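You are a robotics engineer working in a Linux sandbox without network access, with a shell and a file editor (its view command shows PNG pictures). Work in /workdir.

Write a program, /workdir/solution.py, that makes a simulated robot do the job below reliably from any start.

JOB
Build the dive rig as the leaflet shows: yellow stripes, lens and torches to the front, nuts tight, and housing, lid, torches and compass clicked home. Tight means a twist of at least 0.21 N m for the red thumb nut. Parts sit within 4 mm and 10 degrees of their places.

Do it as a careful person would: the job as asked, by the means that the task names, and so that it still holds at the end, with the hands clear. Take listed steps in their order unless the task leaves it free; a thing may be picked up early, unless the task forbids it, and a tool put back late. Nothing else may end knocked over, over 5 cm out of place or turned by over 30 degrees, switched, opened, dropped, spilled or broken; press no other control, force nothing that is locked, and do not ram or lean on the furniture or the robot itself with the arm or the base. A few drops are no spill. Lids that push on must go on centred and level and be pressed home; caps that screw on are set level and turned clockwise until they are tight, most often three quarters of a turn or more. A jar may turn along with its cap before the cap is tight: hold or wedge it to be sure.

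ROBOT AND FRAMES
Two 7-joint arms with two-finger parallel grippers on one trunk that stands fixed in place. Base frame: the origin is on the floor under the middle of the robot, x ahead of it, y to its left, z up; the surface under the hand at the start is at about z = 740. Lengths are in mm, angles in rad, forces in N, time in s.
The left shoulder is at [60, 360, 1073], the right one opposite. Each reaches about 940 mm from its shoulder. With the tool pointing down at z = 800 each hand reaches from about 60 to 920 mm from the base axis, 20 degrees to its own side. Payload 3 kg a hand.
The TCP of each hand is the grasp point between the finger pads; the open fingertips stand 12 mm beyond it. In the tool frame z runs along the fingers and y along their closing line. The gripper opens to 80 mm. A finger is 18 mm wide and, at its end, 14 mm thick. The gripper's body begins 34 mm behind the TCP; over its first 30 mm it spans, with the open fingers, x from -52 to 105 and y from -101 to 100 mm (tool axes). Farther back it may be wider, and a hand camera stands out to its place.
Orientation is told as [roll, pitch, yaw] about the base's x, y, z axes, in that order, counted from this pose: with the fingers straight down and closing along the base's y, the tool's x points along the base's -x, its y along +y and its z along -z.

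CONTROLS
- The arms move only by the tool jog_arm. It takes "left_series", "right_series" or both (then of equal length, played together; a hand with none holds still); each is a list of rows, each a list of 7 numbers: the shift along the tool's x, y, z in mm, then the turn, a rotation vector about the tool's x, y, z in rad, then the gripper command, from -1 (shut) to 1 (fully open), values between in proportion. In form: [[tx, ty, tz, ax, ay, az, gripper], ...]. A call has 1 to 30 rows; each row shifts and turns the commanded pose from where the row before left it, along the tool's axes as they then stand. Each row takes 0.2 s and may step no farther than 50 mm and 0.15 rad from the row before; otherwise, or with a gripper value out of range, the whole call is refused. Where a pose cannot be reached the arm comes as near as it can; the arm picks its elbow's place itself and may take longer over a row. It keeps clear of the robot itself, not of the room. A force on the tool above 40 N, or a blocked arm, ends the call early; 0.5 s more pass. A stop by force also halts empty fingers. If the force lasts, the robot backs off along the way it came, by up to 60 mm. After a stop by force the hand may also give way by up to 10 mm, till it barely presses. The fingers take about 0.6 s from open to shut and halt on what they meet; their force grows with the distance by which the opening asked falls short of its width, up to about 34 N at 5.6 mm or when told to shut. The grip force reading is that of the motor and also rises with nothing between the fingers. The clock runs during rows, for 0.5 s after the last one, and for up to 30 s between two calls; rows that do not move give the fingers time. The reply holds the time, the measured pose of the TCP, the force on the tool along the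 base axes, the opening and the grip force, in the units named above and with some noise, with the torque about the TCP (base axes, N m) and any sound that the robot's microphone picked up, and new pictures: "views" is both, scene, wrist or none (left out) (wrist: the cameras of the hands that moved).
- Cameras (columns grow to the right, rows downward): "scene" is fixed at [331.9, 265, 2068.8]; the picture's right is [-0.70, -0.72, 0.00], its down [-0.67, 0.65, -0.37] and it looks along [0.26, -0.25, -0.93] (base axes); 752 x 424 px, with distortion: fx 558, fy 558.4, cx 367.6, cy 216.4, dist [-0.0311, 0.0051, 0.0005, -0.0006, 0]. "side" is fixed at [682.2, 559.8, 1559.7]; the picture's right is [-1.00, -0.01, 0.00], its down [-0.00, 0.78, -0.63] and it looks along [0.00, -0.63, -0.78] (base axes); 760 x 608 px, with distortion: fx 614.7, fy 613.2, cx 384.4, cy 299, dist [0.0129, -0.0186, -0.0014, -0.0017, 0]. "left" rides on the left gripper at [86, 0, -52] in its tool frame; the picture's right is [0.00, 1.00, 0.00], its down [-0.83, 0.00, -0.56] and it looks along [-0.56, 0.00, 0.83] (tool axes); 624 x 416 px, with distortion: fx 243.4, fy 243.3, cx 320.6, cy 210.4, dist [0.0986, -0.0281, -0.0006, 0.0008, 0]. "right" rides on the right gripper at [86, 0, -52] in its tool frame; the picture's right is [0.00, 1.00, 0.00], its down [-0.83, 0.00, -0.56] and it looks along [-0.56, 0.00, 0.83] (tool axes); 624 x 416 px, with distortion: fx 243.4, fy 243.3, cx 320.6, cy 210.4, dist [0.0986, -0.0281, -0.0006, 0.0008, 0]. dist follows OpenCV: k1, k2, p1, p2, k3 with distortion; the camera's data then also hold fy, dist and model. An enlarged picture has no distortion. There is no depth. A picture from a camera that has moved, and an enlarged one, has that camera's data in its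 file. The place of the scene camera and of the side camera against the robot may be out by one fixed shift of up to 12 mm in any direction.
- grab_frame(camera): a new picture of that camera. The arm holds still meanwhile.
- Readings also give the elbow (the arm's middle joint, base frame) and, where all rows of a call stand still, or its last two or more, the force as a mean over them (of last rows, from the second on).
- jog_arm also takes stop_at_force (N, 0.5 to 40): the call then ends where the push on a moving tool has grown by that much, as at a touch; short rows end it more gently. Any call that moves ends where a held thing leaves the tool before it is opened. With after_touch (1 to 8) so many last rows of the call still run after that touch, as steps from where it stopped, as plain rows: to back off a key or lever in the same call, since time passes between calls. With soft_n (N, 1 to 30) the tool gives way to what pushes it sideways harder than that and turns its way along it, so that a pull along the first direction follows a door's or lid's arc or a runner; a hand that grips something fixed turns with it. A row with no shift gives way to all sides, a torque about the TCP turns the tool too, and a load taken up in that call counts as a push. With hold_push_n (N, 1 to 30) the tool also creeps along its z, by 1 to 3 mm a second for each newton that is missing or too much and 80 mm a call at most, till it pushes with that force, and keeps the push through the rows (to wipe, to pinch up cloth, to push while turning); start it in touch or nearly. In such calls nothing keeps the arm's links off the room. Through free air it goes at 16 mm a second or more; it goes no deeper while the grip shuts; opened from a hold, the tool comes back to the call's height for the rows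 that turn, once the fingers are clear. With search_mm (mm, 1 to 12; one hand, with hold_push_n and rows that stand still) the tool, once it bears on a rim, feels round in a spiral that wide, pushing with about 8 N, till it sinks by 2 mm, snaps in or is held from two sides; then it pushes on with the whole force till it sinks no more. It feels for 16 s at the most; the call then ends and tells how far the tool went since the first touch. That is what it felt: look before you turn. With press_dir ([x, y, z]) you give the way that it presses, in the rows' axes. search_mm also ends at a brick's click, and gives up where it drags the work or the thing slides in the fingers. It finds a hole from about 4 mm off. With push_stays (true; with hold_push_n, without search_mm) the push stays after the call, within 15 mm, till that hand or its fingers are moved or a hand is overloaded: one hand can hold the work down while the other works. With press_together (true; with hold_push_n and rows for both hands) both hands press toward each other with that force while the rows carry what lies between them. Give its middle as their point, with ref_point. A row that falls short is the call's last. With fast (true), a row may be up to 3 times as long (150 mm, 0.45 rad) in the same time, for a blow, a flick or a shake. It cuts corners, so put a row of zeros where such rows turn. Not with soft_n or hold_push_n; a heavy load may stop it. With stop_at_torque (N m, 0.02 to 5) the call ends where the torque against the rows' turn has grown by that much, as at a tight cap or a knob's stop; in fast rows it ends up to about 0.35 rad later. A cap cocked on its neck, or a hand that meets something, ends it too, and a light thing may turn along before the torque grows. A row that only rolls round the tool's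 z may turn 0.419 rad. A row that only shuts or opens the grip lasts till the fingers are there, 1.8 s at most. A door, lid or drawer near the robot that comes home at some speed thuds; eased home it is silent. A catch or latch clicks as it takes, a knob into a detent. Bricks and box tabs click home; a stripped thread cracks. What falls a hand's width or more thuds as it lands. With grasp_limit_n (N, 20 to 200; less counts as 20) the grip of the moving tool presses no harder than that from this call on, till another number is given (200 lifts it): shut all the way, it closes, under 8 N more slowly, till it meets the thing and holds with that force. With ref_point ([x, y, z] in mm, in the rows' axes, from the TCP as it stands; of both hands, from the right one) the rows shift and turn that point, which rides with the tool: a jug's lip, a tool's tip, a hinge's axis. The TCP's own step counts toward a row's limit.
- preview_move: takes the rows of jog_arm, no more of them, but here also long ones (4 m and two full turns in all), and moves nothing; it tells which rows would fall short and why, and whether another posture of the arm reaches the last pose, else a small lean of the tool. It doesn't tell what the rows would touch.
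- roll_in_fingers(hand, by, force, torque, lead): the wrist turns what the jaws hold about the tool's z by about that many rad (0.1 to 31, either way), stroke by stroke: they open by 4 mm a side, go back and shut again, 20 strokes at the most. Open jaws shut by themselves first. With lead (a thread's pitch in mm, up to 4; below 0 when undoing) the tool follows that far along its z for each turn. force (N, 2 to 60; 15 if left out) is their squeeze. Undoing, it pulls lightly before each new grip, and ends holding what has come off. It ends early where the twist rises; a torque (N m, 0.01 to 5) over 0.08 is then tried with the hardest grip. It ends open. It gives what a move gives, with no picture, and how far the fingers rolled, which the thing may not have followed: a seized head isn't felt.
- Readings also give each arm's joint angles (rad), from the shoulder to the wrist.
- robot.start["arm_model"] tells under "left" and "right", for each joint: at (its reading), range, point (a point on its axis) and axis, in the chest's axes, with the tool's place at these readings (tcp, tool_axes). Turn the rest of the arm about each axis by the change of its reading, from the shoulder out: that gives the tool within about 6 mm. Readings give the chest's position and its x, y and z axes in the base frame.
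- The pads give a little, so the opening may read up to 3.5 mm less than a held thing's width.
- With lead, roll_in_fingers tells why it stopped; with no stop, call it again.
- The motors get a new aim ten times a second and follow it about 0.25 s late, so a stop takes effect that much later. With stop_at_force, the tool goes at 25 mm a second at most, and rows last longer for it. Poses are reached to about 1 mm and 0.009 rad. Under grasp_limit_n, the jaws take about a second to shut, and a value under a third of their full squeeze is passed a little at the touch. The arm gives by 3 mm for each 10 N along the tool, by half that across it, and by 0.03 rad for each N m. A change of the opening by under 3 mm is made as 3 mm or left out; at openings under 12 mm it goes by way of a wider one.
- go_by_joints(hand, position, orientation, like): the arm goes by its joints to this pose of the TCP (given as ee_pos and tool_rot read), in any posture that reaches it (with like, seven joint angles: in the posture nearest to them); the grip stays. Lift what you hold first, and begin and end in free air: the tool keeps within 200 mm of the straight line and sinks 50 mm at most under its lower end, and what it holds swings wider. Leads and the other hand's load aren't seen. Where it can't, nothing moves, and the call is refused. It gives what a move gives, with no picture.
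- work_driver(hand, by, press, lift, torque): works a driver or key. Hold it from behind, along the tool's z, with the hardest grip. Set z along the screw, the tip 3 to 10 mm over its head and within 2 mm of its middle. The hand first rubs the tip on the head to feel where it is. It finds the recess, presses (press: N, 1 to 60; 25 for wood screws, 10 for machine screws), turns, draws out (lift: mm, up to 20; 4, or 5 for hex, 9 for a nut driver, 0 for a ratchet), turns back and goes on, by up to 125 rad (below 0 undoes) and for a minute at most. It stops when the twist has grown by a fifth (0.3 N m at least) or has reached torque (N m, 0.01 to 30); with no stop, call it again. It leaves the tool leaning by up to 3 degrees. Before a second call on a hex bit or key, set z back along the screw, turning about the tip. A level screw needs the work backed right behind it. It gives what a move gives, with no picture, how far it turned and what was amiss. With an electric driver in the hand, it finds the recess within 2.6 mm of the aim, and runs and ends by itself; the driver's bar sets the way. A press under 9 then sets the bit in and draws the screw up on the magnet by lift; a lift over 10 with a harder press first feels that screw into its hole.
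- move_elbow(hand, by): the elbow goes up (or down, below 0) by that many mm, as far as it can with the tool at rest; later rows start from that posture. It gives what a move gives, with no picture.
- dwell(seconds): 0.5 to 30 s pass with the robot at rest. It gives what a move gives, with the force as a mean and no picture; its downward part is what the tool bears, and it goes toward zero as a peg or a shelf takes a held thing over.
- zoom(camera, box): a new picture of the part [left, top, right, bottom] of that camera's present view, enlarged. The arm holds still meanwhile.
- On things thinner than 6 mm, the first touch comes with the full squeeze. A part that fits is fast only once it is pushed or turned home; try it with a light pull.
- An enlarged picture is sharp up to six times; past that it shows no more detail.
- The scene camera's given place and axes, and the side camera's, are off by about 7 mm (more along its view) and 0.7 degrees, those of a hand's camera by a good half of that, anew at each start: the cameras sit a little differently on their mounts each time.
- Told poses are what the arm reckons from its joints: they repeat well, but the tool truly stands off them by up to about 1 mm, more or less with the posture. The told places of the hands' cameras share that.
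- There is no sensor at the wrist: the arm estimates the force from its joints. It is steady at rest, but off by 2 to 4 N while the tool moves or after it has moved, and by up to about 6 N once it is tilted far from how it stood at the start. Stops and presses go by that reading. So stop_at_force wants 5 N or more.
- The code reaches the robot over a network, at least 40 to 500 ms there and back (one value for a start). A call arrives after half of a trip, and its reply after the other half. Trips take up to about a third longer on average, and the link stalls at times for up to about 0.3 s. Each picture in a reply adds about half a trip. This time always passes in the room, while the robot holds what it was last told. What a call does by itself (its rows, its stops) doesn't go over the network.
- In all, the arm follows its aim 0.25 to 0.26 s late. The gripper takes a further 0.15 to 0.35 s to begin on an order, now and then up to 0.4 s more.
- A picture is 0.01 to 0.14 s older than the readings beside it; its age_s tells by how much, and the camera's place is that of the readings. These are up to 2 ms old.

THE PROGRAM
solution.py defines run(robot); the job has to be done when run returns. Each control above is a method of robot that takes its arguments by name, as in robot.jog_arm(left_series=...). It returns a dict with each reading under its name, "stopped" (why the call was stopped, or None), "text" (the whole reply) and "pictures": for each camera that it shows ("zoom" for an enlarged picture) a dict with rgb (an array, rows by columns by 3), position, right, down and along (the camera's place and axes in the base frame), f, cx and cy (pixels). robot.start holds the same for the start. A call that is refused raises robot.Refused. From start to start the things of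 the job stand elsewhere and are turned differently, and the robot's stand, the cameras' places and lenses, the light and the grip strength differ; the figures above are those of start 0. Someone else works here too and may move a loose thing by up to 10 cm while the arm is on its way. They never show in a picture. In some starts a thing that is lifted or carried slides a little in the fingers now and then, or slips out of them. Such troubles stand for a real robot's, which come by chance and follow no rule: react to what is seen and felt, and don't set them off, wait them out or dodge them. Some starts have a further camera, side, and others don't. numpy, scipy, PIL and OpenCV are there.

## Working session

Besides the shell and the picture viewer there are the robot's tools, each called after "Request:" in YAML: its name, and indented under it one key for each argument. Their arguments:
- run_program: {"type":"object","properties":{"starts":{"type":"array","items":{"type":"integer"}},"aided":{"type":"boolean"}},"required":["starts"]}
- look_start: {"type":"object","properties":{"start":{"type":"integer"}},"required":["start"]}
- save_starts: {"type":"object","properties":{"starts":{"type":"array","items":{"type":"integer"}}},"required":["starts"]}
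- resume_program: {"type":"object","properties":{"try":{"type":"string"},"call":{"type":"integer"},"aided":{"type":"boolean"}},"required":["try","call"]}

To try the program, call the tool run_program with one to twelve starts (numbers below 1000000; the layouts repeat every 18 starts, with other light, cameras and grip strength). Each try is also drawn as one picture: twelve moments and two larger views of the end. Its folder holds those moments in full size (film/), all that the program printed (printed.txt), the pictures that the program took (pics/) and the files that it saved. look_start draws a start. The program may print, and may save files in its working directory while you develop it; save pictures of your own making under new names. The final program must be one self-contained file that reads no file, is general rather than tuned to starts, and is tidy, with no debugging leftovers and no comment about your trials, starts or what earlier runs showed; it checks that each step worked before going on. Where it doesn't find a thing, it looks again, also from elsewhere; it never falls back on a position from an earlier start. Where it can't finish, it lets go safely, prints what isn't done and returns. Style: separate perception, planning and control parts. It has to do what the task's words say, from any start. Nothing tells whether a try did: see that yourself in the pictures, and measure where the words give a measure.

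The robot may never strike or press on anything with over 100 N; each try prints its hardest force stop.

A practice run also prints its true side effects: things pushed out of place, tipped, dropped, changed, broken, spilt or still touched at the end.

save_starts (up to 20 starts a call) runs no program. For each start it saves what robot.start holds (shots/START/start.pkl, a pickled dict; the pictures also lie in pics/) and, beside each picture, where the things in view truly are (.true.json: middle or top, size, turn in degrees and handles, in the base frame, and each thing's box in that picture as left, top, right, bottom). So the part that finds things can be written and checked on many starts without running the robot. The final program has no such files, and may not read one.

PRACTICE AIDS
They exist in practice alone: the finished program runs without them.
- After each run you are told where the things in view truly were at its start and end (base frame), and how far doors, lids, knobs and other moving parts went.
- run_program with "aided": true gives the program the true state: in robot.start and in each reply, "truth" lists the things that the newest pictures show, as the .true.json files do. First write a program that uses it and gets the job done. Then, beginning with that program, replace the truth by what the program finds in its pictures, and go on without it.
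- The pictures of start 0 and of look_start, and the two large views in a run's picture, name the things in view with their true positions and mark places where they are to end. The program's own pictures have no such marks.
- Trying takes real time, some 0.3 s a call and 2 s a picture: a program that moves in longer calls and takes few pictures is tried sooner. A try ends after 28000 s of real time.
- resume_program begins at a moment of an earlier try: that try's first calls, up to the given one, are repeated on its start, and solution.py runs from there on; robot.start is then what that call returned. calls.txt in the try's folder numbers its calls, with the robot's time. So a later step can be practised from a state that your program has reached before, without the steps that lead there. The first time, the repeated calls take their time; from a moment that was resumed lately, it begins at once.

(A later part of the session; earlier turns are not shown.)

```bash
cd /workdir; cat src/60_job.py
```

```text
# ----------------------------------------------------------------------------
# Control: moving about and looking
# ----------------------------------------------------------------------------

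class Workplace:
    """Both arms and the scene that they work in."""
    SURVEY_BOX = [125, 60, 515, 320]

    def __init__(self, robot):
        self.link = Link(robot)
        self.arms = [Arm(self.link, side) for side in ("left", "right")]
        self.scene = Scene()
        self.chance = np.random.default_rng(0)

    def travel(self, arm, goal):
        """Get the other arm out of the way, and go to the goal or to a safe height above it."""
        for other in self.arms:
            if other is not arm and other.linkage.side * other.tool[1, 3] < 380:
                self.park(other)
        self.cross(arm, goal)

    def cross(self, arm, goal):
        """Rise, and cross over all that is in the way; a load goes slowly and stays low."""
        start, stride, slope = (arm.tool, 28, 0.8) if arm.load else (arm.tool, 45, 0.0)
        course, length = arm.sweep(start, goal, stride)
        marks = np.linspace(0, 1, int(length / 10) + 2)
        heights = np.full(len(marks), TABLE + 200)
        if self.scene.fixtures:
            load = apply(arm.in_hand, arm.load.kind.shape.shell[::3]) if arm.load else np.zeros((0, 3))
            heights = Relief(self.scene, [arm.load]).cruise([course(m) for m in marks], round(arm.width), load)
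        if arm.load:
            heights[[0, -1]] = np.maximum(heights[[0, -1]], [start[2, 3], goal[2, 3]])
        heights = (heights - slope * np.maximum(length * np.abs(marks[:, None] - marks) - 25, 0)).max(axis=1)
        if not arm.load:
            heights = np.maximum(heights, np.interp(marks, [0, 1], [start[2, 3], goal[2, 3]]))
        if heights[0] > start[2, 3] + 2:
            way = arm.line(raised(start, heights[0] - start[2, 3]), stride=stride)
        else:
            way = []
        for share in eased(length, stride):
            T = course(share)
            way.append(raised(T, np.interp(share, marks, heights) - T[2, 3]))
        arm.go(way)
        arm.lift_elbow()

    def park(self, arm):
        home = tool_at(420, arm.linkage.side * 400, TABLE + 320)
        self.cross(arm, home)
        easy = arm.linkage.postures(home[None])[0][0]
        if np.abs(arm.read("joint angles") - easy).max() > 0.8:
            self.link.call("go_by_joints", hand=arm.side, position=home[:3, 3].tolist(),
                           orientation=[0, 0, 0], like=easy.tolist())

    def survey(self):
        """Calibrate the cameras and find the trays and the things."""
        wide, close = [], []
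        for arm in self.arms:
            for y in (330, 110):
                self.travel(arm, tool_at(610, arm.linkage.side * y, TABLE + 340, pitch=0.22))
                if arm.mount is CAMERA_MOUNT:
                    arm.calibrate()
                wide.append(arm.wide_view())
                close.append(arm.zoomed_view(self.SURVEY_BOX))
            if arm.mount is CAMERA_MOUNT:
                raise Trouble(f"the {arm.side} camera does not show the fingers")
        if not self.scene.find_fixtures(wide):
            raise Trouble("the trays were not found")
        for views in (close, wide):
            self.scene.find(views, KINDS.values())
        middle = pose(*np.mean(self.scene.table, axis=0), TABLE)
        self.scene.lost = [Thing(kind, middle) for kind in KINDS.values() for _ in range(self.scene.missing(kind))]

    def hover(self, arm, x, y, height):
        """Bring a hand's camera over a spot of the table, or as near to it as is easy."""
        low, high = self.scene.table
        y = np.clip(y, low[1] + 150, high[1])
        x = np.clip(x, 370, 60 + np.sqrt(760 ** 2 - (y - arm.linkage.side * 360) ** 2))
        self.travel(arm, tool_at(x, y, TABLE + height, pitch=0.25))
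        if arm.asked < WIDEST:
            arm.set_fingers(WIDEST)

    def nearer_arm(self, point):
        return self.arms[bool(point[1] < 0)]

    def examine(self, kind, suspect):
        """Look closely at a suspect from all sides. Tells whether it is a thing of this kind."""
        arm, (x, y, _), views = self.nearer_arm(suspect.middle), suspect.middle, []
        ends = suspect.view.on_plane(np.tile(suspect.pixel, (2, 1)), np.array([TABLE, suspect.top + 15]))
        box = (np.r_[ends, [suspect.middle]][:, None] + kind.shape.radius * np.r_[np.eye(3), -np.eye(3)]).reshape(-1, 3)
        for dx, dy in ((20, 90), (120, 0), (20, -90)):
            self.hover(arm, x + dx, y + dy, 230 + max(suspect.top - TABLE - 100, 0))
            views.append(arm.view_of(box))
        return self.scene.find_fallen(views, kind, suspect)

    def search(self, kind, near):
        """Look from place after place, nearest first, for a thing of this kind with any side up."""
        (low, high), examined = self.scene.table, []
        spots = list(product(self.scene.bench[0, 3] + np.array([-40, 130, 290]),
                             np.linspace(low[1] + 200, high[1] - 150, 5)))
        for spot in [near[:2] + [20, 0], *sorted(spots, key=lambda spot: norm(spot - near[:2]))]:
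            arm = self.nearer_arm(spot)
            self.hover(arm, *(spot + self.chance.uniform(-20, 20, 2)), 260)
            fresh = [suspect for suspect in self.scene.suspects(arm.wide_view(), kind)
                     if sum(norm((suspect.middle - place)[:2]) < 40 for place in examined) < 2]
            for suspect in fresh[:2]:
                examined.append(suspect.middle)
                if self.examine(kind, suspect):
                    return True
        return False

    def search_lost(self):
        """Look for each thing that has been lost sight of, so that the hands keep clear of it."""
        while self.scene.lost:
            thing = self.scene.lost[-1]
            if self.scene.missing(thing.kind):
                self.search(thing.kind, thing.middle)
            self.scene.lost.pop()

    def follow_rig(self, views):
        scene = self.scene
        if not (scene.follow_rig(views) or scene.follow_rig(views, 4) or scene.find_rig(views[0])):
            raise Trouble("the rig is not where it was")


# ----------------------------------------------------------------------------
# Control: taking things and setting them down
# ----------------------------------------------------------------------------

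class Handler(Workplace):
    """Moves loose things about."""
    HOVER = 70.0

    def approach(self, plan):
        """Bring the open fingers round a thing. Tells whether it was still where the plan has it."""
        arm, thing, expected = plan.arm, plan.thing, plan.grip
        self.travel(arm, raised(expected, self.HOVER))
        arm.set_fingers(plan.pick.opening + 30)
        if not self.scene.confirm_round([arm.wide_view()], thing):
            self.scene.lose(thing)
            return False
        lack = Relief(self.scene, but=[thing]).hand_lack(plan.grip, plan.pick.opening)
        TRACE("take", thing.kind.name, arm.side, bearings(plan.grip).round(2), plan.pick.opening, lack[:, 0].round(1))
        if gap_between(expected, plan.grip) > 8 or lack[:, 0].max() > 1.5:
            return False
        arm.set_fingers(plan.pick.opening)
        if not arm.feel(raised(plan.grip, 22)):
            expected = plan.grip
            if not self.scene.confirm([arm.wide_view()], thing) or gap_between(expected, plan.grip) > 5:
                thing.failed.append(expected)
                arm.go(arm.line(raised(arm.tool, self.HOVER)))
                return False
            arm.feel(plan.grip, slow=10)
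        if gap_between(arm.tool, plan.grip) > 2.5:
            raise Trouble(f"the hand met something on its way to the {thing.kind.name}")
        return True

    def take(self, plan):
        """Pick a thing up. Tells whether it was still where the plan has it."""
        arm, thing = plan.arm, plan.thing
        try:
            if not self.approach(plan):
                return False
            arm.set_fingers(arm.SHUT)
            TRACE("gripped", arm.width, (arm.tool[:3, 3] - plan.grip[:3, 3]).round(1))
            if not -4.5 < arm.width - plan.grasp.width < 1.5 or arm.width < 1:
                raise Trouble(f"the fingers missed the {thing.kind.name}")
        except Trouble:
            thing.failed.append(plan.grip)
            raise
        held = inv(plan.grasp.tool)
        held[[0, 2], 3] = (inv(arm.tool) @ thing.pose @ plan.pick.turn)[[0, 2], 3]
        arm.load, arm.in_hand, arm.held_width = thing, held, arm.width
        if arm.follow(arm.line(raised(arm.tool, 20), stride=10), rest=0):
            raise Trouble(f"the {thing.kind.name} did not come up with the hand")
        return True

    def let_go(self, arm):
        arm.set_fingers(arm.width + Planner.LET_GO)
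        arm.load = None
        arm.go(arm.line(raised(arm.tool, self.HOVER), stride=25))

    def see_hold(self, arm, views):
        """See how the thing sits in the fingers. Tells whether the pictures show it."""
        if not arm.holds:
            raise Trouble(f"the {arm.load.kind.name} has slipped out of the fingers")
        seen = self.scene.follow_held(views, arm.load, arm.tool)
        arm.in_hand = inv(arm.tool) @ arm.load.pose
        return seen

    def set_down(self, arm, place):
        """Lower the held thing till it touches the table, let go, and see how it has come to rest."""
        def above(height):
            return raised(place.goal @ inv(arm.in_hand), height)

        thing = arm.load
        self.travel(arm, above(25))
        self.see_hold(arm, [arm.wide_view()])
        if not arm.feel(above(10)):
            arm.feel(above(-3), slow=8)
        TRACE("set down", (thing.pose[:3, 3] - place.goal[:3, 3]).round(1), arm.push)
        if not arm.holds:
            raise Trouble(f"the {thing.kind.name} has slipped out of the fingers")
        self.let_go(arm)
        thing.pose, thing.failed = place.rest, []
        if not self.scene.confirm([arm.wide_view()], thing) or lean(place.rest) > 0.01:
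            self.scene.lose(thing)

    def empty_hand(self, arm):
        """Set aside what the hand holds, or take note that it is gone."""
        thing = arm.load
        if thing:
            arm.set_fingers(arm.SHUT)
        if thing and arm.holds:
            planner = Planner(self.scene, self.arms, thing)
            hanging = planner.rests([(TOOL_DOWN @ arm.in_hand, 0)])
            place = planner.place_held(arm, planner.stages[0]) or planner.place_held(arm, hanging)
            if not place:
                raise Trouble(f"there is no place to set the {thing.kind.name} down")
            self.set_down(arm, place)
        elif thing or arm.tool[2, 3] < TABLE + 200:
            self.scene.lose(thing)
            self.let_go(arm)

    def fetch(self, kind, goals):
        """Take up a thing of this kind in a grasp that can bring it to one of the goals."""
        for _ in range(10):
            self.search_lost()
            if not self.scene.named(kind.name) and not self.search(kind, self.scene.bench[:3, 3]):
                raise Trouble(f"no {kind.name} was found")
            things = self.scene.named(kind.name)
            things = [t for t in things if gap_between(t.pose, self.scene.bench) < 180] or things
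            plan = next_transfer(self.scene, self.arms, things, goals)
            if not plan:
                raise Trouble(f"there is no way to take the {kind.name}")
            TRACE("plan", plan.thing.kind.name, goals.has(plan.place.rest), round(plan.cost, 1), plan.place.drop, "w", plan.grasp.width)
            if self.take(plan):
                if goals.has(plan.place.rest):
                    return plan
                self.set_down(plan.arm, plan.place)
        raise Trouble(f"the {kind.name} could not be taken")


# ----------------------------------------------------------------------------
# Control: putting the parts on the rig
# ----------------------------------------------------------------------------

class Insertion:
    """A held part on its way into its seat."""

    def __init__(self, work, plan, step):
        self.work, self.scene, self.step = work, work.scene, step
        self.arm, self.part = plan.arm, plan.arm.load
        self.carrier = self.scene.named(step.carrier, mounted=True)[0]
        self.local = inv(self.carrier.pose) @ plan.place.goal
        self.drop = plan.place.drop

    @property
    def seat(self):
        return self.carrier.pose @ self.local

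    def above(self, height):
        """The tool's pose when the part is that high over its seat."""
        return raised(self.seat, height) @ inv(self.arm.in_hand)

    @property
    def height(self):
        return self.arm.tool[2, 3] - self.above(0)[2, 3]

    def sight_past(self):
        """See the rig from before and behind it, past a part that hides it from straight above."""
        arm, bench, views = self.arm, self.scene.bench, []
        for side in (1, -1):
            self.work.travel(arm, shifted(self.above(self.step.entry + 25), side * 105 * bench[:3, 1]))
            for view in (arm.wide_view(), arm.view_of(apply(self.carrier.pose, self.carrier.kind.shape.edge))):
                view.blockers.append(self.part.body)
                views.append(view)
        self.work.follow_rig(views)

    def sight(self):
        """See both the held part and the rig in the same pictures."""
        arm, edge = self.arm, self.part.kind.shape.edge
        views = [arm.wide_view(),
                 arm.view_of(np.r_[apply(self.part.pose, edge), apply(raised(self.seat, self.step.entry), edge)])]
        if not self.work.see_hold(arm, views):
            raise Trouble(f"the {self.step.part} is not in the fingers as it was")
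        if not self.step.hides_rig:
            self.work.follow_rig(views)
        if self.carrier.kind.name != "base":
            self.scene.follow_carrier(views, self.carrier)

    def line_up(self):
        """Bring the part to just over where it enters, and see that the hand can follow it down."""
        arm, entry = self.arm, self.step.entry
        if self.step.hides_rig:
            self.sight_past()
        self.work.travel(arm, self.above(entry + 15))
        for _ in range(4):
            self.sight()
            miss = norm((self.part.pose[:3, 3] - self.seat[:3, 3])[:2])
            TRACE("miss", (self.above(0)[:2, 3] - arm.tool[:2, 3]).round(2), turn_between(arm.tool, self.above(0)).round(3), self.height)
            if self.height < entry + 10 and miss < 1.2 and norm(turn_between(arm.tool, self.above(0))) < 0.025:
                break
            if miss > 3 and self.height > entry + 10:
                arm.go(arm.line(self.above(self.height)))
            arm.feel(self.above(entry + 6))
        goals = Goals(self.seat[None], self.seat[None], self.step.slide)
        place = Planner(self.scene, [arm], self.part, closest=0).place_held(arm, goals)
        TRACE("drop", self.drop, place and place.drop)
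        if not place:
            raise Trouble(f"the {self.step.part} has slid too far in the fingers")
        self.drop = place.drop
        arm.feel(self.above(entry + 3))

    @property
    def is_down(self):
        if not self.arm.holds:
            raise Trouble(f"the {self.step.part} has slipped out of the fingers")
        return self.height < max(self.drop, self.step.thread) + 3.2

    def lower(self):
        """Lower the part in. Tells whether it went as far as it should."""
        arm, step = self.arm, self.step
        free, clicks = arm.push, self.work.link.clicks
        if not arm.feel(self.above(step.entry - 4), slow=7):
            arm.feel(self.above(self.drop if self.drop > 1.5 else -2), slow=6)
        TRACE("inserted", round(self.height, 1), arm.read("ft_force"), free)
        if not self.is_down:
            arm.feel_round()
            TRACE("felt", (arm.tool[:3, 3] - self.above(0)[:3, 3]).round(1), arm.read("ft_force"))
        if not self.is_down:
            return False
        for force in (30, 36) if step.clicks else ():
            if self.work.link.clicks == clicks:
                arm.press(force, free)
        return not step.clicks or self.work.link.clicks > clicks

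    def carry_out(self):
        """Put the part in and let go of it."""
        for _ in range(3):
            self.line_up()
            if self.lower():
                self.arm.set_fingers(self.arm.width + Planner.LET_GO)
                self.arm.load, self.part.pose = None, raised(self.seat, self.step.thread)
                return
            self.arm.feel(self.above(self.step.entry + 15))
        raise Trouble(f"the {self.step.part} does not go in")


class Builder(Handler):
    """Builds the rig step by step, with one arm at a time."""
    NUT_HOLD = 18.5
    LEAD = 1.25

    def __init__(self, robot):
        super().__init__(robot)
        self.done, self.clicked = {}, set()

    def place_base(self):
        kind, bench = KINDS["base"], self.scene.bench
        self.search_lost()
        if not any(kind.is_at(t.pose, bench, 10, 0.1) for t in self.scene.named("base")):
            plan = self.fetch(kind, Goals(bench[None], bench[None], most_tilt=0.63))
            self.set_down(plan.arm, plan.place)
        for base in self.scene.named("base"):
            base.mounted = kind.is_at(base.pose, bench, 10, 0.1)
        if not self.scene.named("base", mounted=True):
            raise Trouble("the base does not stand where it was put")

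    def seat(self, step):
        return self.scene.named(step.carrier, mounted=True)[0].pose @ step.seat

    def stroke(self, arm, seat, opening, push, angle, stride, torque):
        """Take a new hold on a nut and turn it. Tells whether its twist stopped the turn."""
        def centre():
            return tool_at(*seat[:2, 3], seat[2, 3] + self.NUT_HOLD, bearings(arm.tool)[3])

        arm.set_fingers(36)
        if gap_between(arm.tool, centre()) > 10 and arm.feel(centre(), slow=10):
            raise Trouble("the fingers do not get round the nut")
        arm.follow([centre()], rest=0)
        room = arm.linkage.high[6] - 0.35 - arm.read("joint angles")[6]
        if room < angle:
            arm.roll(room - angle)
            arm.follow([centre()], rest=0)
        arm.set_fingers(opening)
        if not 25 < arm.width < 32:
            raise Trouble("the nut is not between the fingers")
        arm.follow([raised(arm.tool, -push)], rest=0)
        stopped = arm.roll(angle, stride, stop_at_torque=torque)
        TRACE("stroke", angle, arm.read("wrist_torque"), arm.read("ft_force"), arm.width)
        return bool(stopped)

    def screw(self, arm, nut, seat):
        """Spin a nut down its post with a light grip, and tighten it with the hardest."""
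        def tighten():
            return self.stroke(arm, seat, arm.SHUT, 4, 0.8, 0.05, 0.38)

        expected = (nut.pose[2, 3] - seat[2, 3]) / self.LEAD * 2 * pi
        for left in np.arange(expected, -30, -5):
            stopped = self.stroke(arm, seat, 28, 1, 5, 0.41, 0.45 if left > 13 else 0.25)
            nut.pose = raised(seat, max(left - 5, 0) * self.LEAD / (2 * pi))
            if (stopped or left < 0) and tighten() and tighten():
                arm.set_fingers(40)
                return
        raise Trouble("the nut does not get tight")

    def inspect(self, arm, part, step):
        """See that a part is home."""
        def home(T):
            return T is not None and gap_between(T, self.seat(step)) < 3 + 2 * step.clicks and lean(T) < 0.1

        views = [arm.wide_view(), arm.view_of(apply(part.pose, part.kind.shape.edge))]
        seen = self.scene.over_seat(views, part, self.seat(step), step.entry)
        if not home(seen) and self.scene.follow_rig(views):
            seen = self.scene.over_seat(views, part, self.seat(step), step.entry)
        part.mounted = home(seen)
        if not part.mounted:
            self.scene.lose(part)
            raise Trouble(f"the {step.part} is not home")
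        part.pose, self.done[step] = self.seat(step), part

    def in_seat(self, step):
        """A part that is already in its seat without having been checked there, or None."""
        kind, goal = KINDS[step.part], raised(self.seat(step), step.thread / 2)
        return next((thing for thing in self.scene.named(step.part) if step.clicks == (step in self.clicked)
                     and kind.is_at(thing.pose, goal, 3 + step.thread / 2, 0.15)), None)

    def mount(self, step):
        self.search_lost()
        part = self.in_seat(step)
        if part:
            arm = self.nearer_arm(part.middle)
            self.travel(arm, tool_at(*part.middle + 50 * UP))
        else:
            self.clicked.discard(step)
            plan = self.fetch(KINDS[step.part], step.goals(self.seat(step)))
            part, arm = plan.thing, plan.arm
            Insertion(self, plan, step).carry_out()
            if step.clicks:
                self.clicked.add(step)
        if step.thread:
            try:
                self.screw(arm, part, self.seat(step))
            except Trouble:
                self.scene.lose(part)
                raise
        arm.go(arm.line(raised(arm.tool, 45), stride=25))
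        self.inspect(arm, part, step)

    def review(self):
        """See that the parts on top, which nothing holds down, are all still home."""
        for step in STEPS:
            if step.carrier == "bar":
                arm, part = self.arms[1], self.done.pop(step)
                self.travel(arm, tool_at(*part.middle + 80 * UP))
                self.inspect(arm, part, step)

    def persist(self, action, *arguments):
        """Try an action till it works, with empty hands each time."""
        for tries in range(8):
            try:
                for arm in self.arms if tries else ():
                    self.empty_hand(arm)
                return action(*arguments)
            except Trouble as trouble:
                TRACE("TROUBLE", trouble)
                CHECKPOINT(self, None)
                print(f"Trying again: {trouble}.")
                last = trouble
        raise last

    def mount_all(self):
        for step in STEPS:
            if step not in self.done:
                CHECKPOINT(self, f"{STEPS.index(step)}_{step.part}")
                self.persist(self.mount, step)

    def build(self):
        if not self.scene.fixtures:
            self.persist(self.survey)
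        CHECKPOINT(self, "base")
        if not self.scene.named("base", mounted=True):
            self.persist(self.place_base)
        for _ in range(3):
            self.mount_all()
            CHECKPOINT(self, "end")
            with suppress(Trouble):
                return self.review()
        self.mount_all()

    def withdraw(self):
        """Let go of everything and take the hands away."""
        for arm in self.arms:
            for action in (self.empty_hand, self.empty_hand, self.park):
                with suppress(Trouble):
                    action(arm)

    def not_done(self):
        names = [step.part for step in STEPS if step not in self.done]
        return names if self.scene.named("base", mounted=True) else ["base"] + names


def run(robot):
    builder = Builder(robot)
    try:
        builder.build()
    except Trouble as trouble:
        print(f"Stopping: {trouble}.")
    finally:
        builder.withdraw()
    missing = builder.not_done()
    print(f"Not done: {', '.join(missing)}." if missing else "The rig is built.")
```

Request:
resume_program:
  try: "020_start1"
  call: 504

```text
start 1: the program ran to its end; ended at 1327 s after 105 calls; force stops 0; side effects: none; picture: runs/021_start1/film.png
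truly, at the start (base frame, mm): blue rig base middle [728.0, 23.0, 805.0], turned -179.0 degrees; steel trim weight middle [810.0, 121.0, 746.0], turned -112.0 degrees; black hand grip middle [846.0, 307.0, 786.0], turned -148.0 degrees; steel trim weight middle [631.0, 123.0, 746.0], turned 47.0 degrees; black hand grip middle [709.0, 161.0, 782.0], turned -122.0 degrees; white rig camera middle [866.0, 118.0, 762.0], turned 92.0 degrees; orange slide filter middle [635.0, 233.0, 766.0], turned -92.0 degrees; blue top bar middle [723.0, -357.0, 771.0], turned 0.0 degrees; yellow float middle [686.0, -146.0, 762.0], turned 51.0 degrees; yellow float middle [741.0, -275.0, 766.0], turned -90.0 degrees; open-top rig housing middle [752.0, 342.0, 763.0], turned -92.0 degrees; teal housing lid middle [627.0, 346.0, 752.0], turned -92.0 degrees; red thumb nut middle [673.0, -207.0, 752.0], turned -90.0 degrees; red thumb nut middle [673.0, -275.0, 752.0], turned -90.0 degrees; black dive torch middle [819.0, -213.0, 779.0], turned -90.0 degrees; black dive torch middle [819.0, -281.0, 779.0], turned -90.0 degrees
truly, at the end (base frame, mm): blue rig base middle [473.0, 1.0, 805.0], turned -89.0 degrees; steel trim weight middle [475.0, -90.0, 758.0], turned 115.0 degrees; black hand grip middle [476.0, -90.0, 806.0], turned 33.0 degrees; steel trim weight middle [473.0, 93.0, 758.0], turned 18.0 degrees; black hand grip middle [472.0, 94.0, 806.0], turned -121.0 degrees; white rig camera middle [477.0, 1.0, 778.0], turned -89.0 degrees; orange slide filter middle [454.0, 1.0, 785.0], turned 91.0 degrees; blue top bar middle [474.0, 2.0, 865.0], turned -89.0 degrees; yellow float middle [476.0, -44.0, 878.0], turned 52.0 degrees; yellow float middle [474.0, 48.0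, 878.0], turned -88.0 degrees; open-top rig housing middle [473.0, 1.0, 771.0], turned -89.0 degrees; teal housing lid middle [477.0, 1.0, 798.0], turned 91.0 degrees; red thumb nut middle [475.0, -91.0, 864.0], turned 148.0 degrees; red thumb nut middle [472.0, 93.0, 864.0], turned -168.0 degrees; black dive torch middle [819.0, -213.0, 779.0], turned -90.0 degrees; black dive torch middle [558.0, 83.0, 755.0], turned -37.0 degrees
Trying again: the right arm did not get through (None).
Trying again: the right arm did not get through (None).
Trying again: the right arm did not get through (None).
Trying again: there is no way to take the torch.
Trying again: there is no way to take the torch.
Trying again: there is no way to take the torch.
Trying again: there is no way to take the torch.
Trying again: there is no way to take the torch.
GAVE UP there is no way to take the torch
not done ['torch', 'torch']
calls 105 t 1326.8 cpu 99
```

```bash
cd /workdir; cat src/41_grasps.py src/42_steps.py
```

```text
# ----------------------------------------------------------------------------
# Planning: grasps
# ----------------------------------------------------------------------------

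PAD_MIDDLE = 3.5
WIDEST = 80
ACROSS, ALONG, ENDWISE = [pose()], [pose(yaw=pi / 2)], [pose(roll=pi / 2)]
ALL_ROUND = [pose(yaw=k * pi / 12) for k in range(12)]
PITCHES = np.r_[np.arange(-30, 30) * pi / 30, 0.24, -0.24, 0.375]

# Where the pads may hold a thing: its width there, the closing lines (along the thing's y,
# x or z), the pads' middle as lists of x, y and z, best first, and a cost.
PINCHES = {
    "base": [(48, ACROSS, (0, 8, -8, 10, -10), (4,), (23.5, 24.2), 0)],
    "housing": [(38, ACROSS, (0, 3, -3, 6, -6), (0,), (29, 32, 34.5), 0),
                (47.2, ACROSS, (22.5, -22.5), (-4.6,), (28, 33, 18), 8),
                (38, ENDWISE, (26, -26), (-12, 12), (19,), 8)],
    "camera": [(26, ACROSS, (0, 6, -6, 12, -12, 22, -22), (0,), (37, 40, 30, 22, 8), 0),
               (64, ALONG, (0,), (0, 3, -3), (37, 40, 30, 22, 8), 0.3),
               (44, ENDWISE, (0, 20, -20), (0, 3, -3), (22,), 8)],
    "lid": [(38, ACROSS, (0, 4, -4, 8, -8), (0,), (9.8, 11.2, 12.5, 13.5), 0),
            (38, ACROSS, (0, 14, -14, 28, -28), (0,), (13.8, 2.2, 6), 8),
            (16, ENDWISE, (0, 28, -28), (12, -12), (8,), 8)],
    "filter": [(4, ACROSS, (0, 5, -5, 10, -10), (0,), (38.5, 40.5, 35), 0),
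               (44, ALONG, (0,), (0, 7.8, -7.8, 10.7, -10.7, 11.7, -11.7), (31, 20), 8),
               (40, ENDWISE, (0,), (7.8, -7.8, 10.7, -10.7), (20,), 8)],
    "weight": [(46, ACROSS, (0,), (0,), (9.8, 11.2, 12.5, 13.7), 0),
               (12, ENDWISE, (15,), (0,), (6,), 8)],
    "grip": [(29.4, ACROSS, (0,), (0,), (76, 79, 70, 56, 42), 0)],
    "bar": [(35.8, ACROSS, (0, 8, -8, 16, -16), (0,), (6, 8, 9.8, 11), 0),
            (35.8, ACROSS, (0, 20, -20), (0,), (13.7, 2), 8),
            (8, ALONG, (PIN, -PIN), (0,), (22, 28), 12),
            (8, ENDWISE, (23, -23), (11, -11), (4,), 12)],
    "nut": [(29.8, ACROSS, (0,), (0,), (11, 12.5, 14, 6, 2.2, 0), 0),
            (16, ENDWISE, (3,), (0,), (8,), 8)],
    "compass": [(29.8, ALL_ROUND, (0,), (0,), (15, 16.5, 17.5, 9, 5, 2), 0),
                (19, ENDWISE, (0,), (0,), (9.5,), 8)],
    "float": [(35.8, ACROSS, (0,), (0,), (32, 36, 26), 0),
              (44, ENDWISE, (0, 5), (0,), (22,), 8)],
    "torch": [(29.8, ALONG, (0,), (2, 6), (44, 47), 0),
              (29.8, ALONG, (0,), (19, -4), (44,), 6),
              (56, ACROSS, (0,), (0,), (44, 49), 6),
              (29.8, ENDWISE, (0,), (21,), (44,), 8)],
}

# The sides on which a thing can stand, upright first, each with the lean from
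# which it still settles there.
ON_END = [pose(pitch=pi / 2), pose(pitch=-pi / 2)]
STANCES = {
    "base": [(pose(), 0.3)], "weight": [(pose(), 0.6)], "bar": [(pose(), 0.6)], "filter": [(pose(), 0)],
    "grip": [(pose(), 0.12)], "float": [(pose(), 0.3)], "torch": [(pose(), 0)],
    "housing": [(pose(), 0.4), *((T, 0.16) for T in ON_END)],
    "camera": [(pose(), 0.25), *((T, 0.16) for T in ON_END)],
    "lid": [(pose(), 0.5), *((T, 0.04) for T in ON_END)],
    "nut": [(pose(), 0.5), (ON_END[0], 0.32)],
    "compass": [(pose(), 0.5), (ON_END[0], 0.36)],
}


@dataclass(eq=False)
class Grasp:
    """The tool's pose in the frame of the thing that it holds."""
    kind: Kind
    tool: np.ndarray
    width: float
    cost: float = 0.0

    @cached_property
    def fouling(self):
        """The cost of the hand's nearness to the thing itself."""
        points = apply(inv(self.tool), self.kind.shape.skin)
        fingers = distance_to(finger_solids(self.width + 2), points)
        hand = distance_to(HAND_SOLIDS, points)
        return 4 * ramp(hand, 9, 2) + ramp(fingers, 0.8, 0.3) if fingers > 0.3 and hand > 2 else np.inf


@lru_cache(maxsize=None)
def grasps(kind):
    found = []
    pitches = [pose(pitch=pitch) @ TOOL_DOWN @ pose(z=-PAD_MIDDLE) for pitch in PITCHES]
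    for width, lines, xs, ys, zs, extra in PINCHES[kind.name]:
        flips = (0, pi) if kind.turns == 1 or lines is ENDWISE else (0,)
        for x, y, (rank, z), line, flip in product(xs, ys, enumerate(zs), lines, flips):
            cost = extra + 0.07 * (abs(x - xs[0]) + abs(y - ys[0])) + 0.25 * rank
            pinch = pose(x, y, z) @ line @ pose(yaw=flip)
            found += [Grasp(kind, pinch @ pitch, width, cost) for pitch in pitches]
    return found


def lean_costs(poses, tools, most_tilt):
    """For each tool (in a thing's frame) and pose of the thing, the cost of the tool's lean."""
    upward = poses[:, 2] @ tools
    angle, roll = np.arccos(np.clip(-upward[..., 2], -1, 1)), np.abs(upward[..., 1])
    good = (angle < most_tilt) & (roll < 0.45)
    good[good] = (upward[good] @ hand_corners().T).min(axis=1) > TABLE
    return np.where(good, 1.2 * angle + 3 * roll, np.inf)


# ----------------------------------------------------------------------------
# Planning: bringing a thing from one place to another
# ----------------------------------------------------------------------------

@dataclass
class Goals:
    """Poses at which a thing may be let go, with the poses in which it then comes to rest.

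    slide is how far it may slide down by itself; most_tilt limits the tool's lean.
    """
    poses: np.ndarray
    rests: np.ndarray
    slide: float = 0.0
    most_tilt: float = 1.0

    @cached_property
    def costs(self):
        agreement = (self.poses[:, 2, :3] * self.rests[:, 2, :3]).sum(axis=1)
        return 5 * np.arccos(np.clip(agreement, -1, 1))

    def has(self, rest):
        return any(np.array_equal(T, rest) for T in self.rests)

    def without(self, unwanted):
        keep = np.array([not unwanted(T) for T in self.rests], bool)
        return Goals(self.poses[keep], self.rests[keep], self.slide, self.most_tilt)


@dataclass
class Pick:
    """How to take a thing: which of its like turns the grasp means, and the fingers' opening."""
    turn: np.ndarray
    opening: float
    cost: float


@dataclass
class Place:
    """Where a thing is let go, or how far above that, and how it comes to rest."""
    goal: np.ndarray
    drop: float
    rest: np.ndarray
    cost: float


@dataclass
class Transfer:
    thing: Thing
    arm: object
    grasp: Grasp
    pick: Pick
    place: Place
    cost: float

    @property
    def grip(self):
        """The tool's pose when it takes the thing."""
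        return self.thing.pose @ self.pick.turn @ self.grasp.tool

    @property
    def effort(self):
        """The part of the cost that tells how awkward the thing is to take."""
        return self.grasp.cost + self.pick.cost


def cheapest(options):
    return min((option for option in options if option and option.cost < np.inf),
               key=lambda option: option.cost, default=None)


def least_first(costs):
    return sorted(np.flatnonzero(costs < np.inf), key=lambda k: costs[k])


class Planner:
    """Plans how one thing gets from where it is to another place."""
    LET_GO = 8

    def __init__(self, scene, arms, thing, without=(), closest=1.5):
        self.arms, self.kind, self.thing = arms, thing.kind, thing
        self.relief = Relief(scene, [thing, *without], closest)
        self.bench, self.wall = scene.bench[0, 3], scene.table[0][1]

    def strains(self, arm, poses, tools, costs):
        """These costs of each tool at each pose of the thing, with the arm's strain added."""
        k, m = np.nonzero(costs < np.inf)
        reached, out = poses[m] @ tools[k], costs.copy()
        if len(k):
            out[k, m] += arm.linkage.strain(reached, self.wall) + 0.1 * np.abs(reached[:, 0, 1])
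        return out

    def best_pick(self, start, grasp, costs, limit):
        """The cheapest way, under a limit, to take the thing in this grasp."""
        best = Pick(None, None, limit)
        for k in least_first(costs):
            tool = start @ self.kind.symmetries[k] @ grasp.tool
            for extra, cost in ((16, costs[k]), (7, costs[k] + 1)):
                if cost < best.cost:
                    opening = min(round(grasp.width + extra), WIDEST)
                    cost += Relief.crowding(self.relief.hand_lack(tool, opening))
                    cost += 3 * sum(norm(turn_between(T, tool)) < 0.35 for T in self.thing.failed)
                    best = min(best, Pick(self.kind.symmetries[k], opening, cost), key=lambda pick: pick.cost)
        return best if best.opening else None

    def best_place(self, goals, tool, width, costs, limit=np.inf, slack=0.0):
        """The cheapest way, under a limit, to let go of the thing that this tool holds."""
        best = Place(None, None, None, limit)
        for k in least_first(costs):
            if costs[k] < best.cost:
                lack = self.relief.hand_lack(goals.poses[k] @ tool, min(round(width + self.LET_GO), WIDEST))
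                lack[:, 0] -= slack
                for drop in {0.0, *lack[(lack > 0) & (lack < goals.slide)]}:
                    cost = costs[k] + Relief.crowding(lack - drop) + 0.05 * drop
                    best = min(best, Place(goals.poses[k], drop, goals.rests[k], cost), key=lambda place: place.cost)
        return None if best.goal is None else best

    def transfer(self, goals, start=None):
        """The best way to bring the thing to one of the goals in one grasp, or None."""
        start = self.thing.pose if start is None else start
        starts, choice = start @ self.kind.symmetries, grasps(self.kind)
        tools = np.array([grasp.tool for grasp in choice])
        first = lean_costs(starts, tools, 1.0)
        usable = np.flatnonzero(first.min(axis=1) < np.inf)
        choice, tools, first = [choice[k] for k in usable], tools[usable], first[usable]
        last = lean_costs(goals.poses, tools, goals.most_tilt) + goals.costs
        bounds = [grasp.cost for grasp in choice] + first.min(axis=1) + last.min(axis=1, initial=np.inf)
        order, best = least_first(bounds), Transfer(None, None, None, None, None, np.inf)
        for batch in (order[k:k + 20] for k in range(0, len(order), 20)):
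            batch = [k for k in batch if bounds[k] < best.cost and bounds[k] + choice[k].fouling < best.cost]
            for arm in self.arms:
                here = self.strains(arm, starts, tools[batch], first[batch])
                reached = np.where(here.min(axis=1, keepdims=True) < np.inf, last[batch], np.inf)
                for k, a, b in zip(batch, here, self.strains(arm, goals.poses, tools[batch], reached)):
                    grasp = choice[k]
                    own = grasp.cost + grasp.fouling
                    pick = b.min() < np.inf and self.best_pick(start, grasp, a, best.cost - own - b.min())
                    place = pick and self.best_place(goals, grasp.tool, grasp.width, b, best.cost - own - pick.cost)
                    if place:
                        best = Transfer(self.thing, arm, grasp, pick, place, own + pick.cost + place.cost)
        return best if best.arm else None

    def place_held(self, arm, goals):
        """The best way to bring the thing to one of the goals as the hand now holds it, or None."""
        tools = inv(arm.in_hand)[None]
        costs = self.strains(arm, goals.poses, tools, lean_costs(goals.poses, tools, 1.2) + goals.costs)[0]
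        costs += [norm(turn_between(T, self.thing.pose)) for T in goals.poses]
        return self.best_place(goals, tools[0], arm.width, costs, slack=2.5)

    def standing(self, T, x, y):
        """The thing turned like T, on the table, with its middle over x and y."""
        T = shifted(T, [x, y, 0] - apply(T, self.kind.shape.middle))
        return raised(T, TABLE - apply(T, self.kind.shape.edge)[:, 2].min())

    def has_room(self, T):
        cells = self.relief.cells(apply(T, self.kind.shape.skin[::5]))
        return max(self.relief.layers[-1][cells].max(), self.relief.floor[cells].max()) < TABLE + 1

    def rests(self, stances):
        """Goals on the bare table, to either side of the rig, for these (side up, lean) pairs."""
        poses, rests = [], []
        for (stance, give), side, yaw in product(stances, (1, -1), np.arange(12) * pi / 6):
            spots = (self.standing(pose(yaw=yaw) @ stance, self.bench + x, side * y)
                     for y in (300, 350, 250, 400) for x in (0, 40, -35))
            rest = next(filter(self.has_room, spots), None)
            if rest is None:
                continue
            x, y, height = apply(rest, self.kind.shape.middle) - TABLE * UP
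            for dx, dy in [(0, 0)] + [d for g in (give / 2, give) if g for d in ((g, 0), (-g, 0), (0, g), (0, -g))]:
                leaning = pose(yaw=yaw) @ pose(pitch=dx, roll=-dy) @ stance
                poses.append(self.standing(leaning, *apply(pose(x, y, yaw=yaw), [dx * height, dy * height, 0])[:2]))
                rests.append(rest)
        return Goals(np.reshape(poses, (-1, 4, 4)), np.reshape(rests, (-1, 4, 4)))

    @cached_property
    def stages(self):
        """Rests on the table on the way to a seat: upright, on end, and turned as it is now."""
        upright, *others = STANCES[self.kind.name]
        return [self.rests(stances) for stances in ([upright], others, [(self.thing.pose, 0)])]

    def route(self, goals, depth=3, start=None):
        """The first of the fewest transfers that bring the thing to a goal, with rests between."""
        direct = self.transfer(goals, start)
        if direct:
            return direct
        for stage, rests in enumerate(self.stages[:depth]):
            for _ in range(3):
                first = self.transfer(rests, start)
                if not first:
                    break
                if self.route(goals, stage, first.place.rest):
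                    return first
                tried = first.place.rest
                rests = rests.without(lambda T: gap_between(T, tried) < 200 and norm(turn_between(T, tried)) < 0.6)
        return None


def next_transfer(scene, arms, things, goals):
    """What to move first so as to bring one of these things to a goal: that thing, or one in its way."""
    def effort(plan):
        return np.inf if plan is None else plan.effort + 3 * (not goals.has(plan.place.rest))

    plan = cheapest(Planner(scene, arms, thing).transfer(goals) for thing in things)
    plan = plan or cheapest(Planner(scene, arms, thing).route(goals) for thing in things)
    if effort(plan) < 7:
        return plan
    thing = plan.thing if plan else things[0]
    near = sorted((t for t in scene.things if not t.mounted and 0 < norm(t.middle - thing.middle) < 170),
                  key=lambda t: norm(t.middle - thing.middle))[:6]

    def effort_without(others):
        return effort(Planner(scene, arms, thing, others).route(goals))

    if near and effort_without(near) < effort(plan) - 3:
        for other in sorted(near, key=lambda t: (effort_without([t]), -effort_without(set(near) - {t}))):
            planner = Planner(scene, arms, other)
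            aside = planner.transfer(planner.stages[0].without(lambda T: gap_between(T, thing.pose) < 220))
            if aside and aside.effort < effort(plan):
                return aside
    return plan


# ----------------------------------------------------------------------------
# Planning: the steps of the leaflet
# ----------------------------------------------------------------------------

@dataclass(eq=False)
class Step:
    """A part's seat in the frame of the part that carries it.

    entry is the height over the seat at which the two first meet; slide is how
    far the part may slide down by itself where the hand cannot follow; thread is
    how far it has to be screwed down; most_tilt is how far the tool may lean.
    """
    part: str
    carrier: str
    seat: np.ndarray
    entry: float
    slide: float = 0.0
    clicks: bool = False
    thread: float = 0.0
    hides_rig: bool = False
    most_tilt: float = 0.63

    def goals(self, seat):
        poses = seat @ KINDS[self.part].headings
        return Goals(poses, poses, self.slide, self.most_tilt)


STEPS = [
    Step("housing", "base", pose(y=4, z=12), 8, clicks=True),
    Step("camera", "housing", pose(z=4), 34, slide=16),
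    Step("lid", "housing", pose(z=38), 10, clicks=True),
    Step("filter", "housing", pose(y=-23.5, z=13), 23, slide=19, most_tilt=0.9),
    *[Step("weight", "base", T @ pose(z=12), 119, slide=90) for T in both(POST)],
    *[Step("grip", "base", T @ pose(z=24), 107, slide=8) for T in both(POST)],
    Step("bar", "base", pose(z=108), 23, hides_rig=True),
    *[Step("nut", "base", T @ pose(z=116), 15, thread=7.5, most_tilt=0.05) for T in both(POST)],
    Step("compass", "bar", pose(z=3), 5, clicks=True),
    *[Step("float", "bar", T @ pose(z=8), 27) for T in both(PIN)],
    *[Step("torch", "bar", T, 8, clicks=True) for T in both(SOCKET)],
]
```

```bash
cd /workdir; cat tmp/tr.sh; ls runs/021_start1 | head -20; W=200 bash tmp/tr.sh 021_start1 | head -80
```

```text
#!/bin/bash
# tr.sh RUN [from-pattern] [to-pattern]
sed -n "/${2:-.}/,/${3:-ZZZ}/p" /workdir/runs/$1*/trace.txt | grep -v "confirm\|^   *[~^Fsr]" | sed 's/ @.*//; s/stopped in row.*|/STOP |/' | cut -c1-${W:-150}
calls.txt
film
film.png
log.pkl
pics
printed.txt
solution.py
states.pkl
trace.txt
[3] ===== base t=1034.5 cpu 1
[3] ===== 14_torch t=1034.5 cpu 1
[5] elbow [ -44.  -475.  1360.1] [  3. 125.  23.] [ -45.  -408.  1379.1]
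[8] suspect torch black [436. -48. 755.] None
[8] suspect torch black [435.  70. 755.] None
[8] suspect torch black [470. -71. 755.] None
[8] suspect torch black [ 469. -180.  755.] None
[8] suspect torch black [550.  86. 755.] #2 e0.40 c0.88 n359 in1.0 x=-0.48,0.96,1.55,0.033,-0.032,0.043
[8] suspect torch black [649. 174. 755.] None
[8] suspect torch black [666. 443. 755.] #6 e0.07 c0.68 n228 in1.0 x=-1.44,0.022,0.7,-0.007,0.043,0
[8] suspect torch black [634. 238. 755.] None
[8] suspect torch black [777. 435. 755.] None
[8] suspect torch black [801. 168. 755.] None
[8] suspect torch black [ 783. -386.  755.] #7 e0.05 c0.75 n165 in0.7 x=0.51,-0.019,0.57,-0.025,0.002,0.023
[8] suspect torch black [ 781. -347.  755.] None
[8] suspect torch black [ 794. -258.  755.] None
[8] suspect torch black [ 859. -367.  755.] None
[8] suspect torch black [880. -84. 755.] None
[8] suspect torch black [880.  93. 755.] None
[8] suspect torch black [958. 188. 755.] #8 e0.14 c0.47 n209 in0.7 x=4.32,0.039,0.18,-0.007,-0.061,-0.033
[8] suspect torch red [538.  87. 755.] #11 e0.40 c0.89 n338 in1.0 x=-0.54,0.28,0.56,0.031,-0.029,0.044
[14] fallen torch #15 e0.36 c0.89 n1628 in1.0 x=-5.73,-3.58,0.46,0.013,0.056,0.24
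[20] fallen torch #21 e0.38 c0.91 n1594 in1.0 x=-5.25,-3.82,-0.025,0.023,-0.02,0.26
[24] suspect torch black [428. -97. 755.] None
[24] suspect torch black [439. -91. 755.] None
[24] suspect torch black [478. -62. 755.] None
[24] suspect torch black [491. -88. 755.] None
[24] suspect torch black [545.  84. 755.] #29 e0.36 c0.85 n251 in1.0 x=-2,0.42,0.21,0.01,-0.053,0.029
[24] suspect torch black [651. 171. 755.] None
[24] suspect torch black [ 653. -388.  755.] None
[24] suspect torch black [ 780. -356.  755.] None
[24] suspect torch red [538.  89. 755.] #35 e0.36 c0.89 n372 in1.0 x=-0.21,0.4,0.7,-0.016,-0.014,0.052
[26] suspect torch black [454.  89. 755.] #40 e0.16 c0.70 n207 in1.0 x=-1.49,-0.035,0.52,-0.012,-0.032,0.015
[26] suspect torch black [456. -93. 755.] #43 e0.42 c0.74 n160 in1.0 x=-0.6,-0.14,1.99,-0.024,-0.021,-0.02
[26] suspect torch black [498.  62. 755.] None
[26] suspect torch black [492. 155. 755.] None
[26] suspect torch black [494. -65. 755.] None
[26] suspect torch black [605. 174. 755.] None
[26] suspect torch black [635. 423. 755.] #44 e0.10 c0.87 n185 in0.6 x=0.48,-0.076,1.62,-0.012,0.018,0.049
[26] suspect torch black [ 730. -443.  755.] None
[26] suspect torch black [ 896. -290.  755.] None
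[29] suspect torch black [440.  90. 755.] None
[29] suspect torch black [485.  94. 755.] #45 e0.31 c0.71 n139 in1.0 x=-0.057,0.11,0.41,-0,0.016,-0.049
[29] suspect torch black [483.  25. 755.] None
[29] suspect torch black [520.  83. 755.] #47 e0.51 c0.93 n346 in1.0 x=-1.17,-0.046,-1.17,0.012,-0.02,-0.012
[29] suspect torch black [556.  90. 755.] #52 e0.52 c0.93 n347 in1.0 x=-0.56,0.68,-0.9,0.015,-0.026,-0.03
[29] suspect torch black [641. 433. 755.] None
[29] suspect torch black [685. 461. 755.] None
[29] suspect torch black [ 881. -134.  755.] None
[29] suspect torch black [953. 177. 755.] None
[29] suspect torch red [532.  82. 755.] #58 e0.51 c0.95 n345 in1.0 x=-1,0.6,-0.5,-0.006,-0.021,-0.049
[31] suspect torch black [453.  90. 755.] None
[31] suspect torch black [456. -96. 755.] #64 e0.25 c0.59 n204 in1.0 x=0.58,-0.065,0.87,-0.013,0.015,0.009
[31] suspect torch black [470.  22. 755.] #65 e0.29 c0.74 n186 in1.0 x=0.53,-0.28,2.28,0.091,0.016,-0.05
[31] suspect torch black [557.  95. 755.] #66 e0.34 c0.84 n168 in1.0 x=0.26,-0.22,-0.82,0.02,0.027,-0.018
[31] suspect torch black [526. -25. 755.] None
[31] suspect torch black [521.  84. 755.] #75 e0.31 c0.91 n187 in1.0 x=0.94,-1.2,-0.81,-0.081,0.076,-0.053
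[31] suspect torch black [569. 212. 755.] None
[31] suspect torch black [636. 543. 755.] None
[31] suspect torch black [775. 440. 755.] None
[33]    ! jog_arm 1120.20  | right hand out of reach, approached as far as the arm can: row 13 (row 13: the arm is stretched; short by 3.0 mm and 0.0 rad)
[34]    ! jog_arm 1121.20  | right hand out of reach, approached as far as the arm can: row 1 (row 1: the arm is stretched; short by 8.0 mm and 0.0 rad)
[34] TROUBLE the right arm did not get through (None)
[34] ===== T34 t=1121.2 cpu 32
[37] suspect torch black [437. -65. 755.] None
[37] suspect torch black [437.   8. 755.] None
[37] suspect torch black [ 447. -213.  755.] None
[37] suspect torch black [475. -75. 755.] None
[37] suspect torch black [ 462. -174.  755.] None
[37] suspect torch black [476.  19. 755.] None
[37] suspect torch black [550.  86. 755.] #79 e0.41 c0.88 n348 in1.0 x=-2.06,-1.92,-0.29,-0.013,-0.028,0.16
[37] suspect torch black [628. 199. 755.] None
[37] suspect torch black [635. 237. 755.] None
[37] suspect torch black [781. 436. 755.] None
[37] suspect torch black [ 781. -345.  755.] None
[37] suspect torch black [ 794. -255.  755.] None
[37] suspect torch black [ 860. -368.  755.] None
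[37] suspect torch black [880. -31. 755.] #83 e0.22 c0.59 n227 in1.0 x=-2.65,0.05,-0.031,-0.015,0.052,-0.014
[37] suspect torch black [947. 170. 755.] None
[37] suspect torch black [920. 167. 755.] None
```

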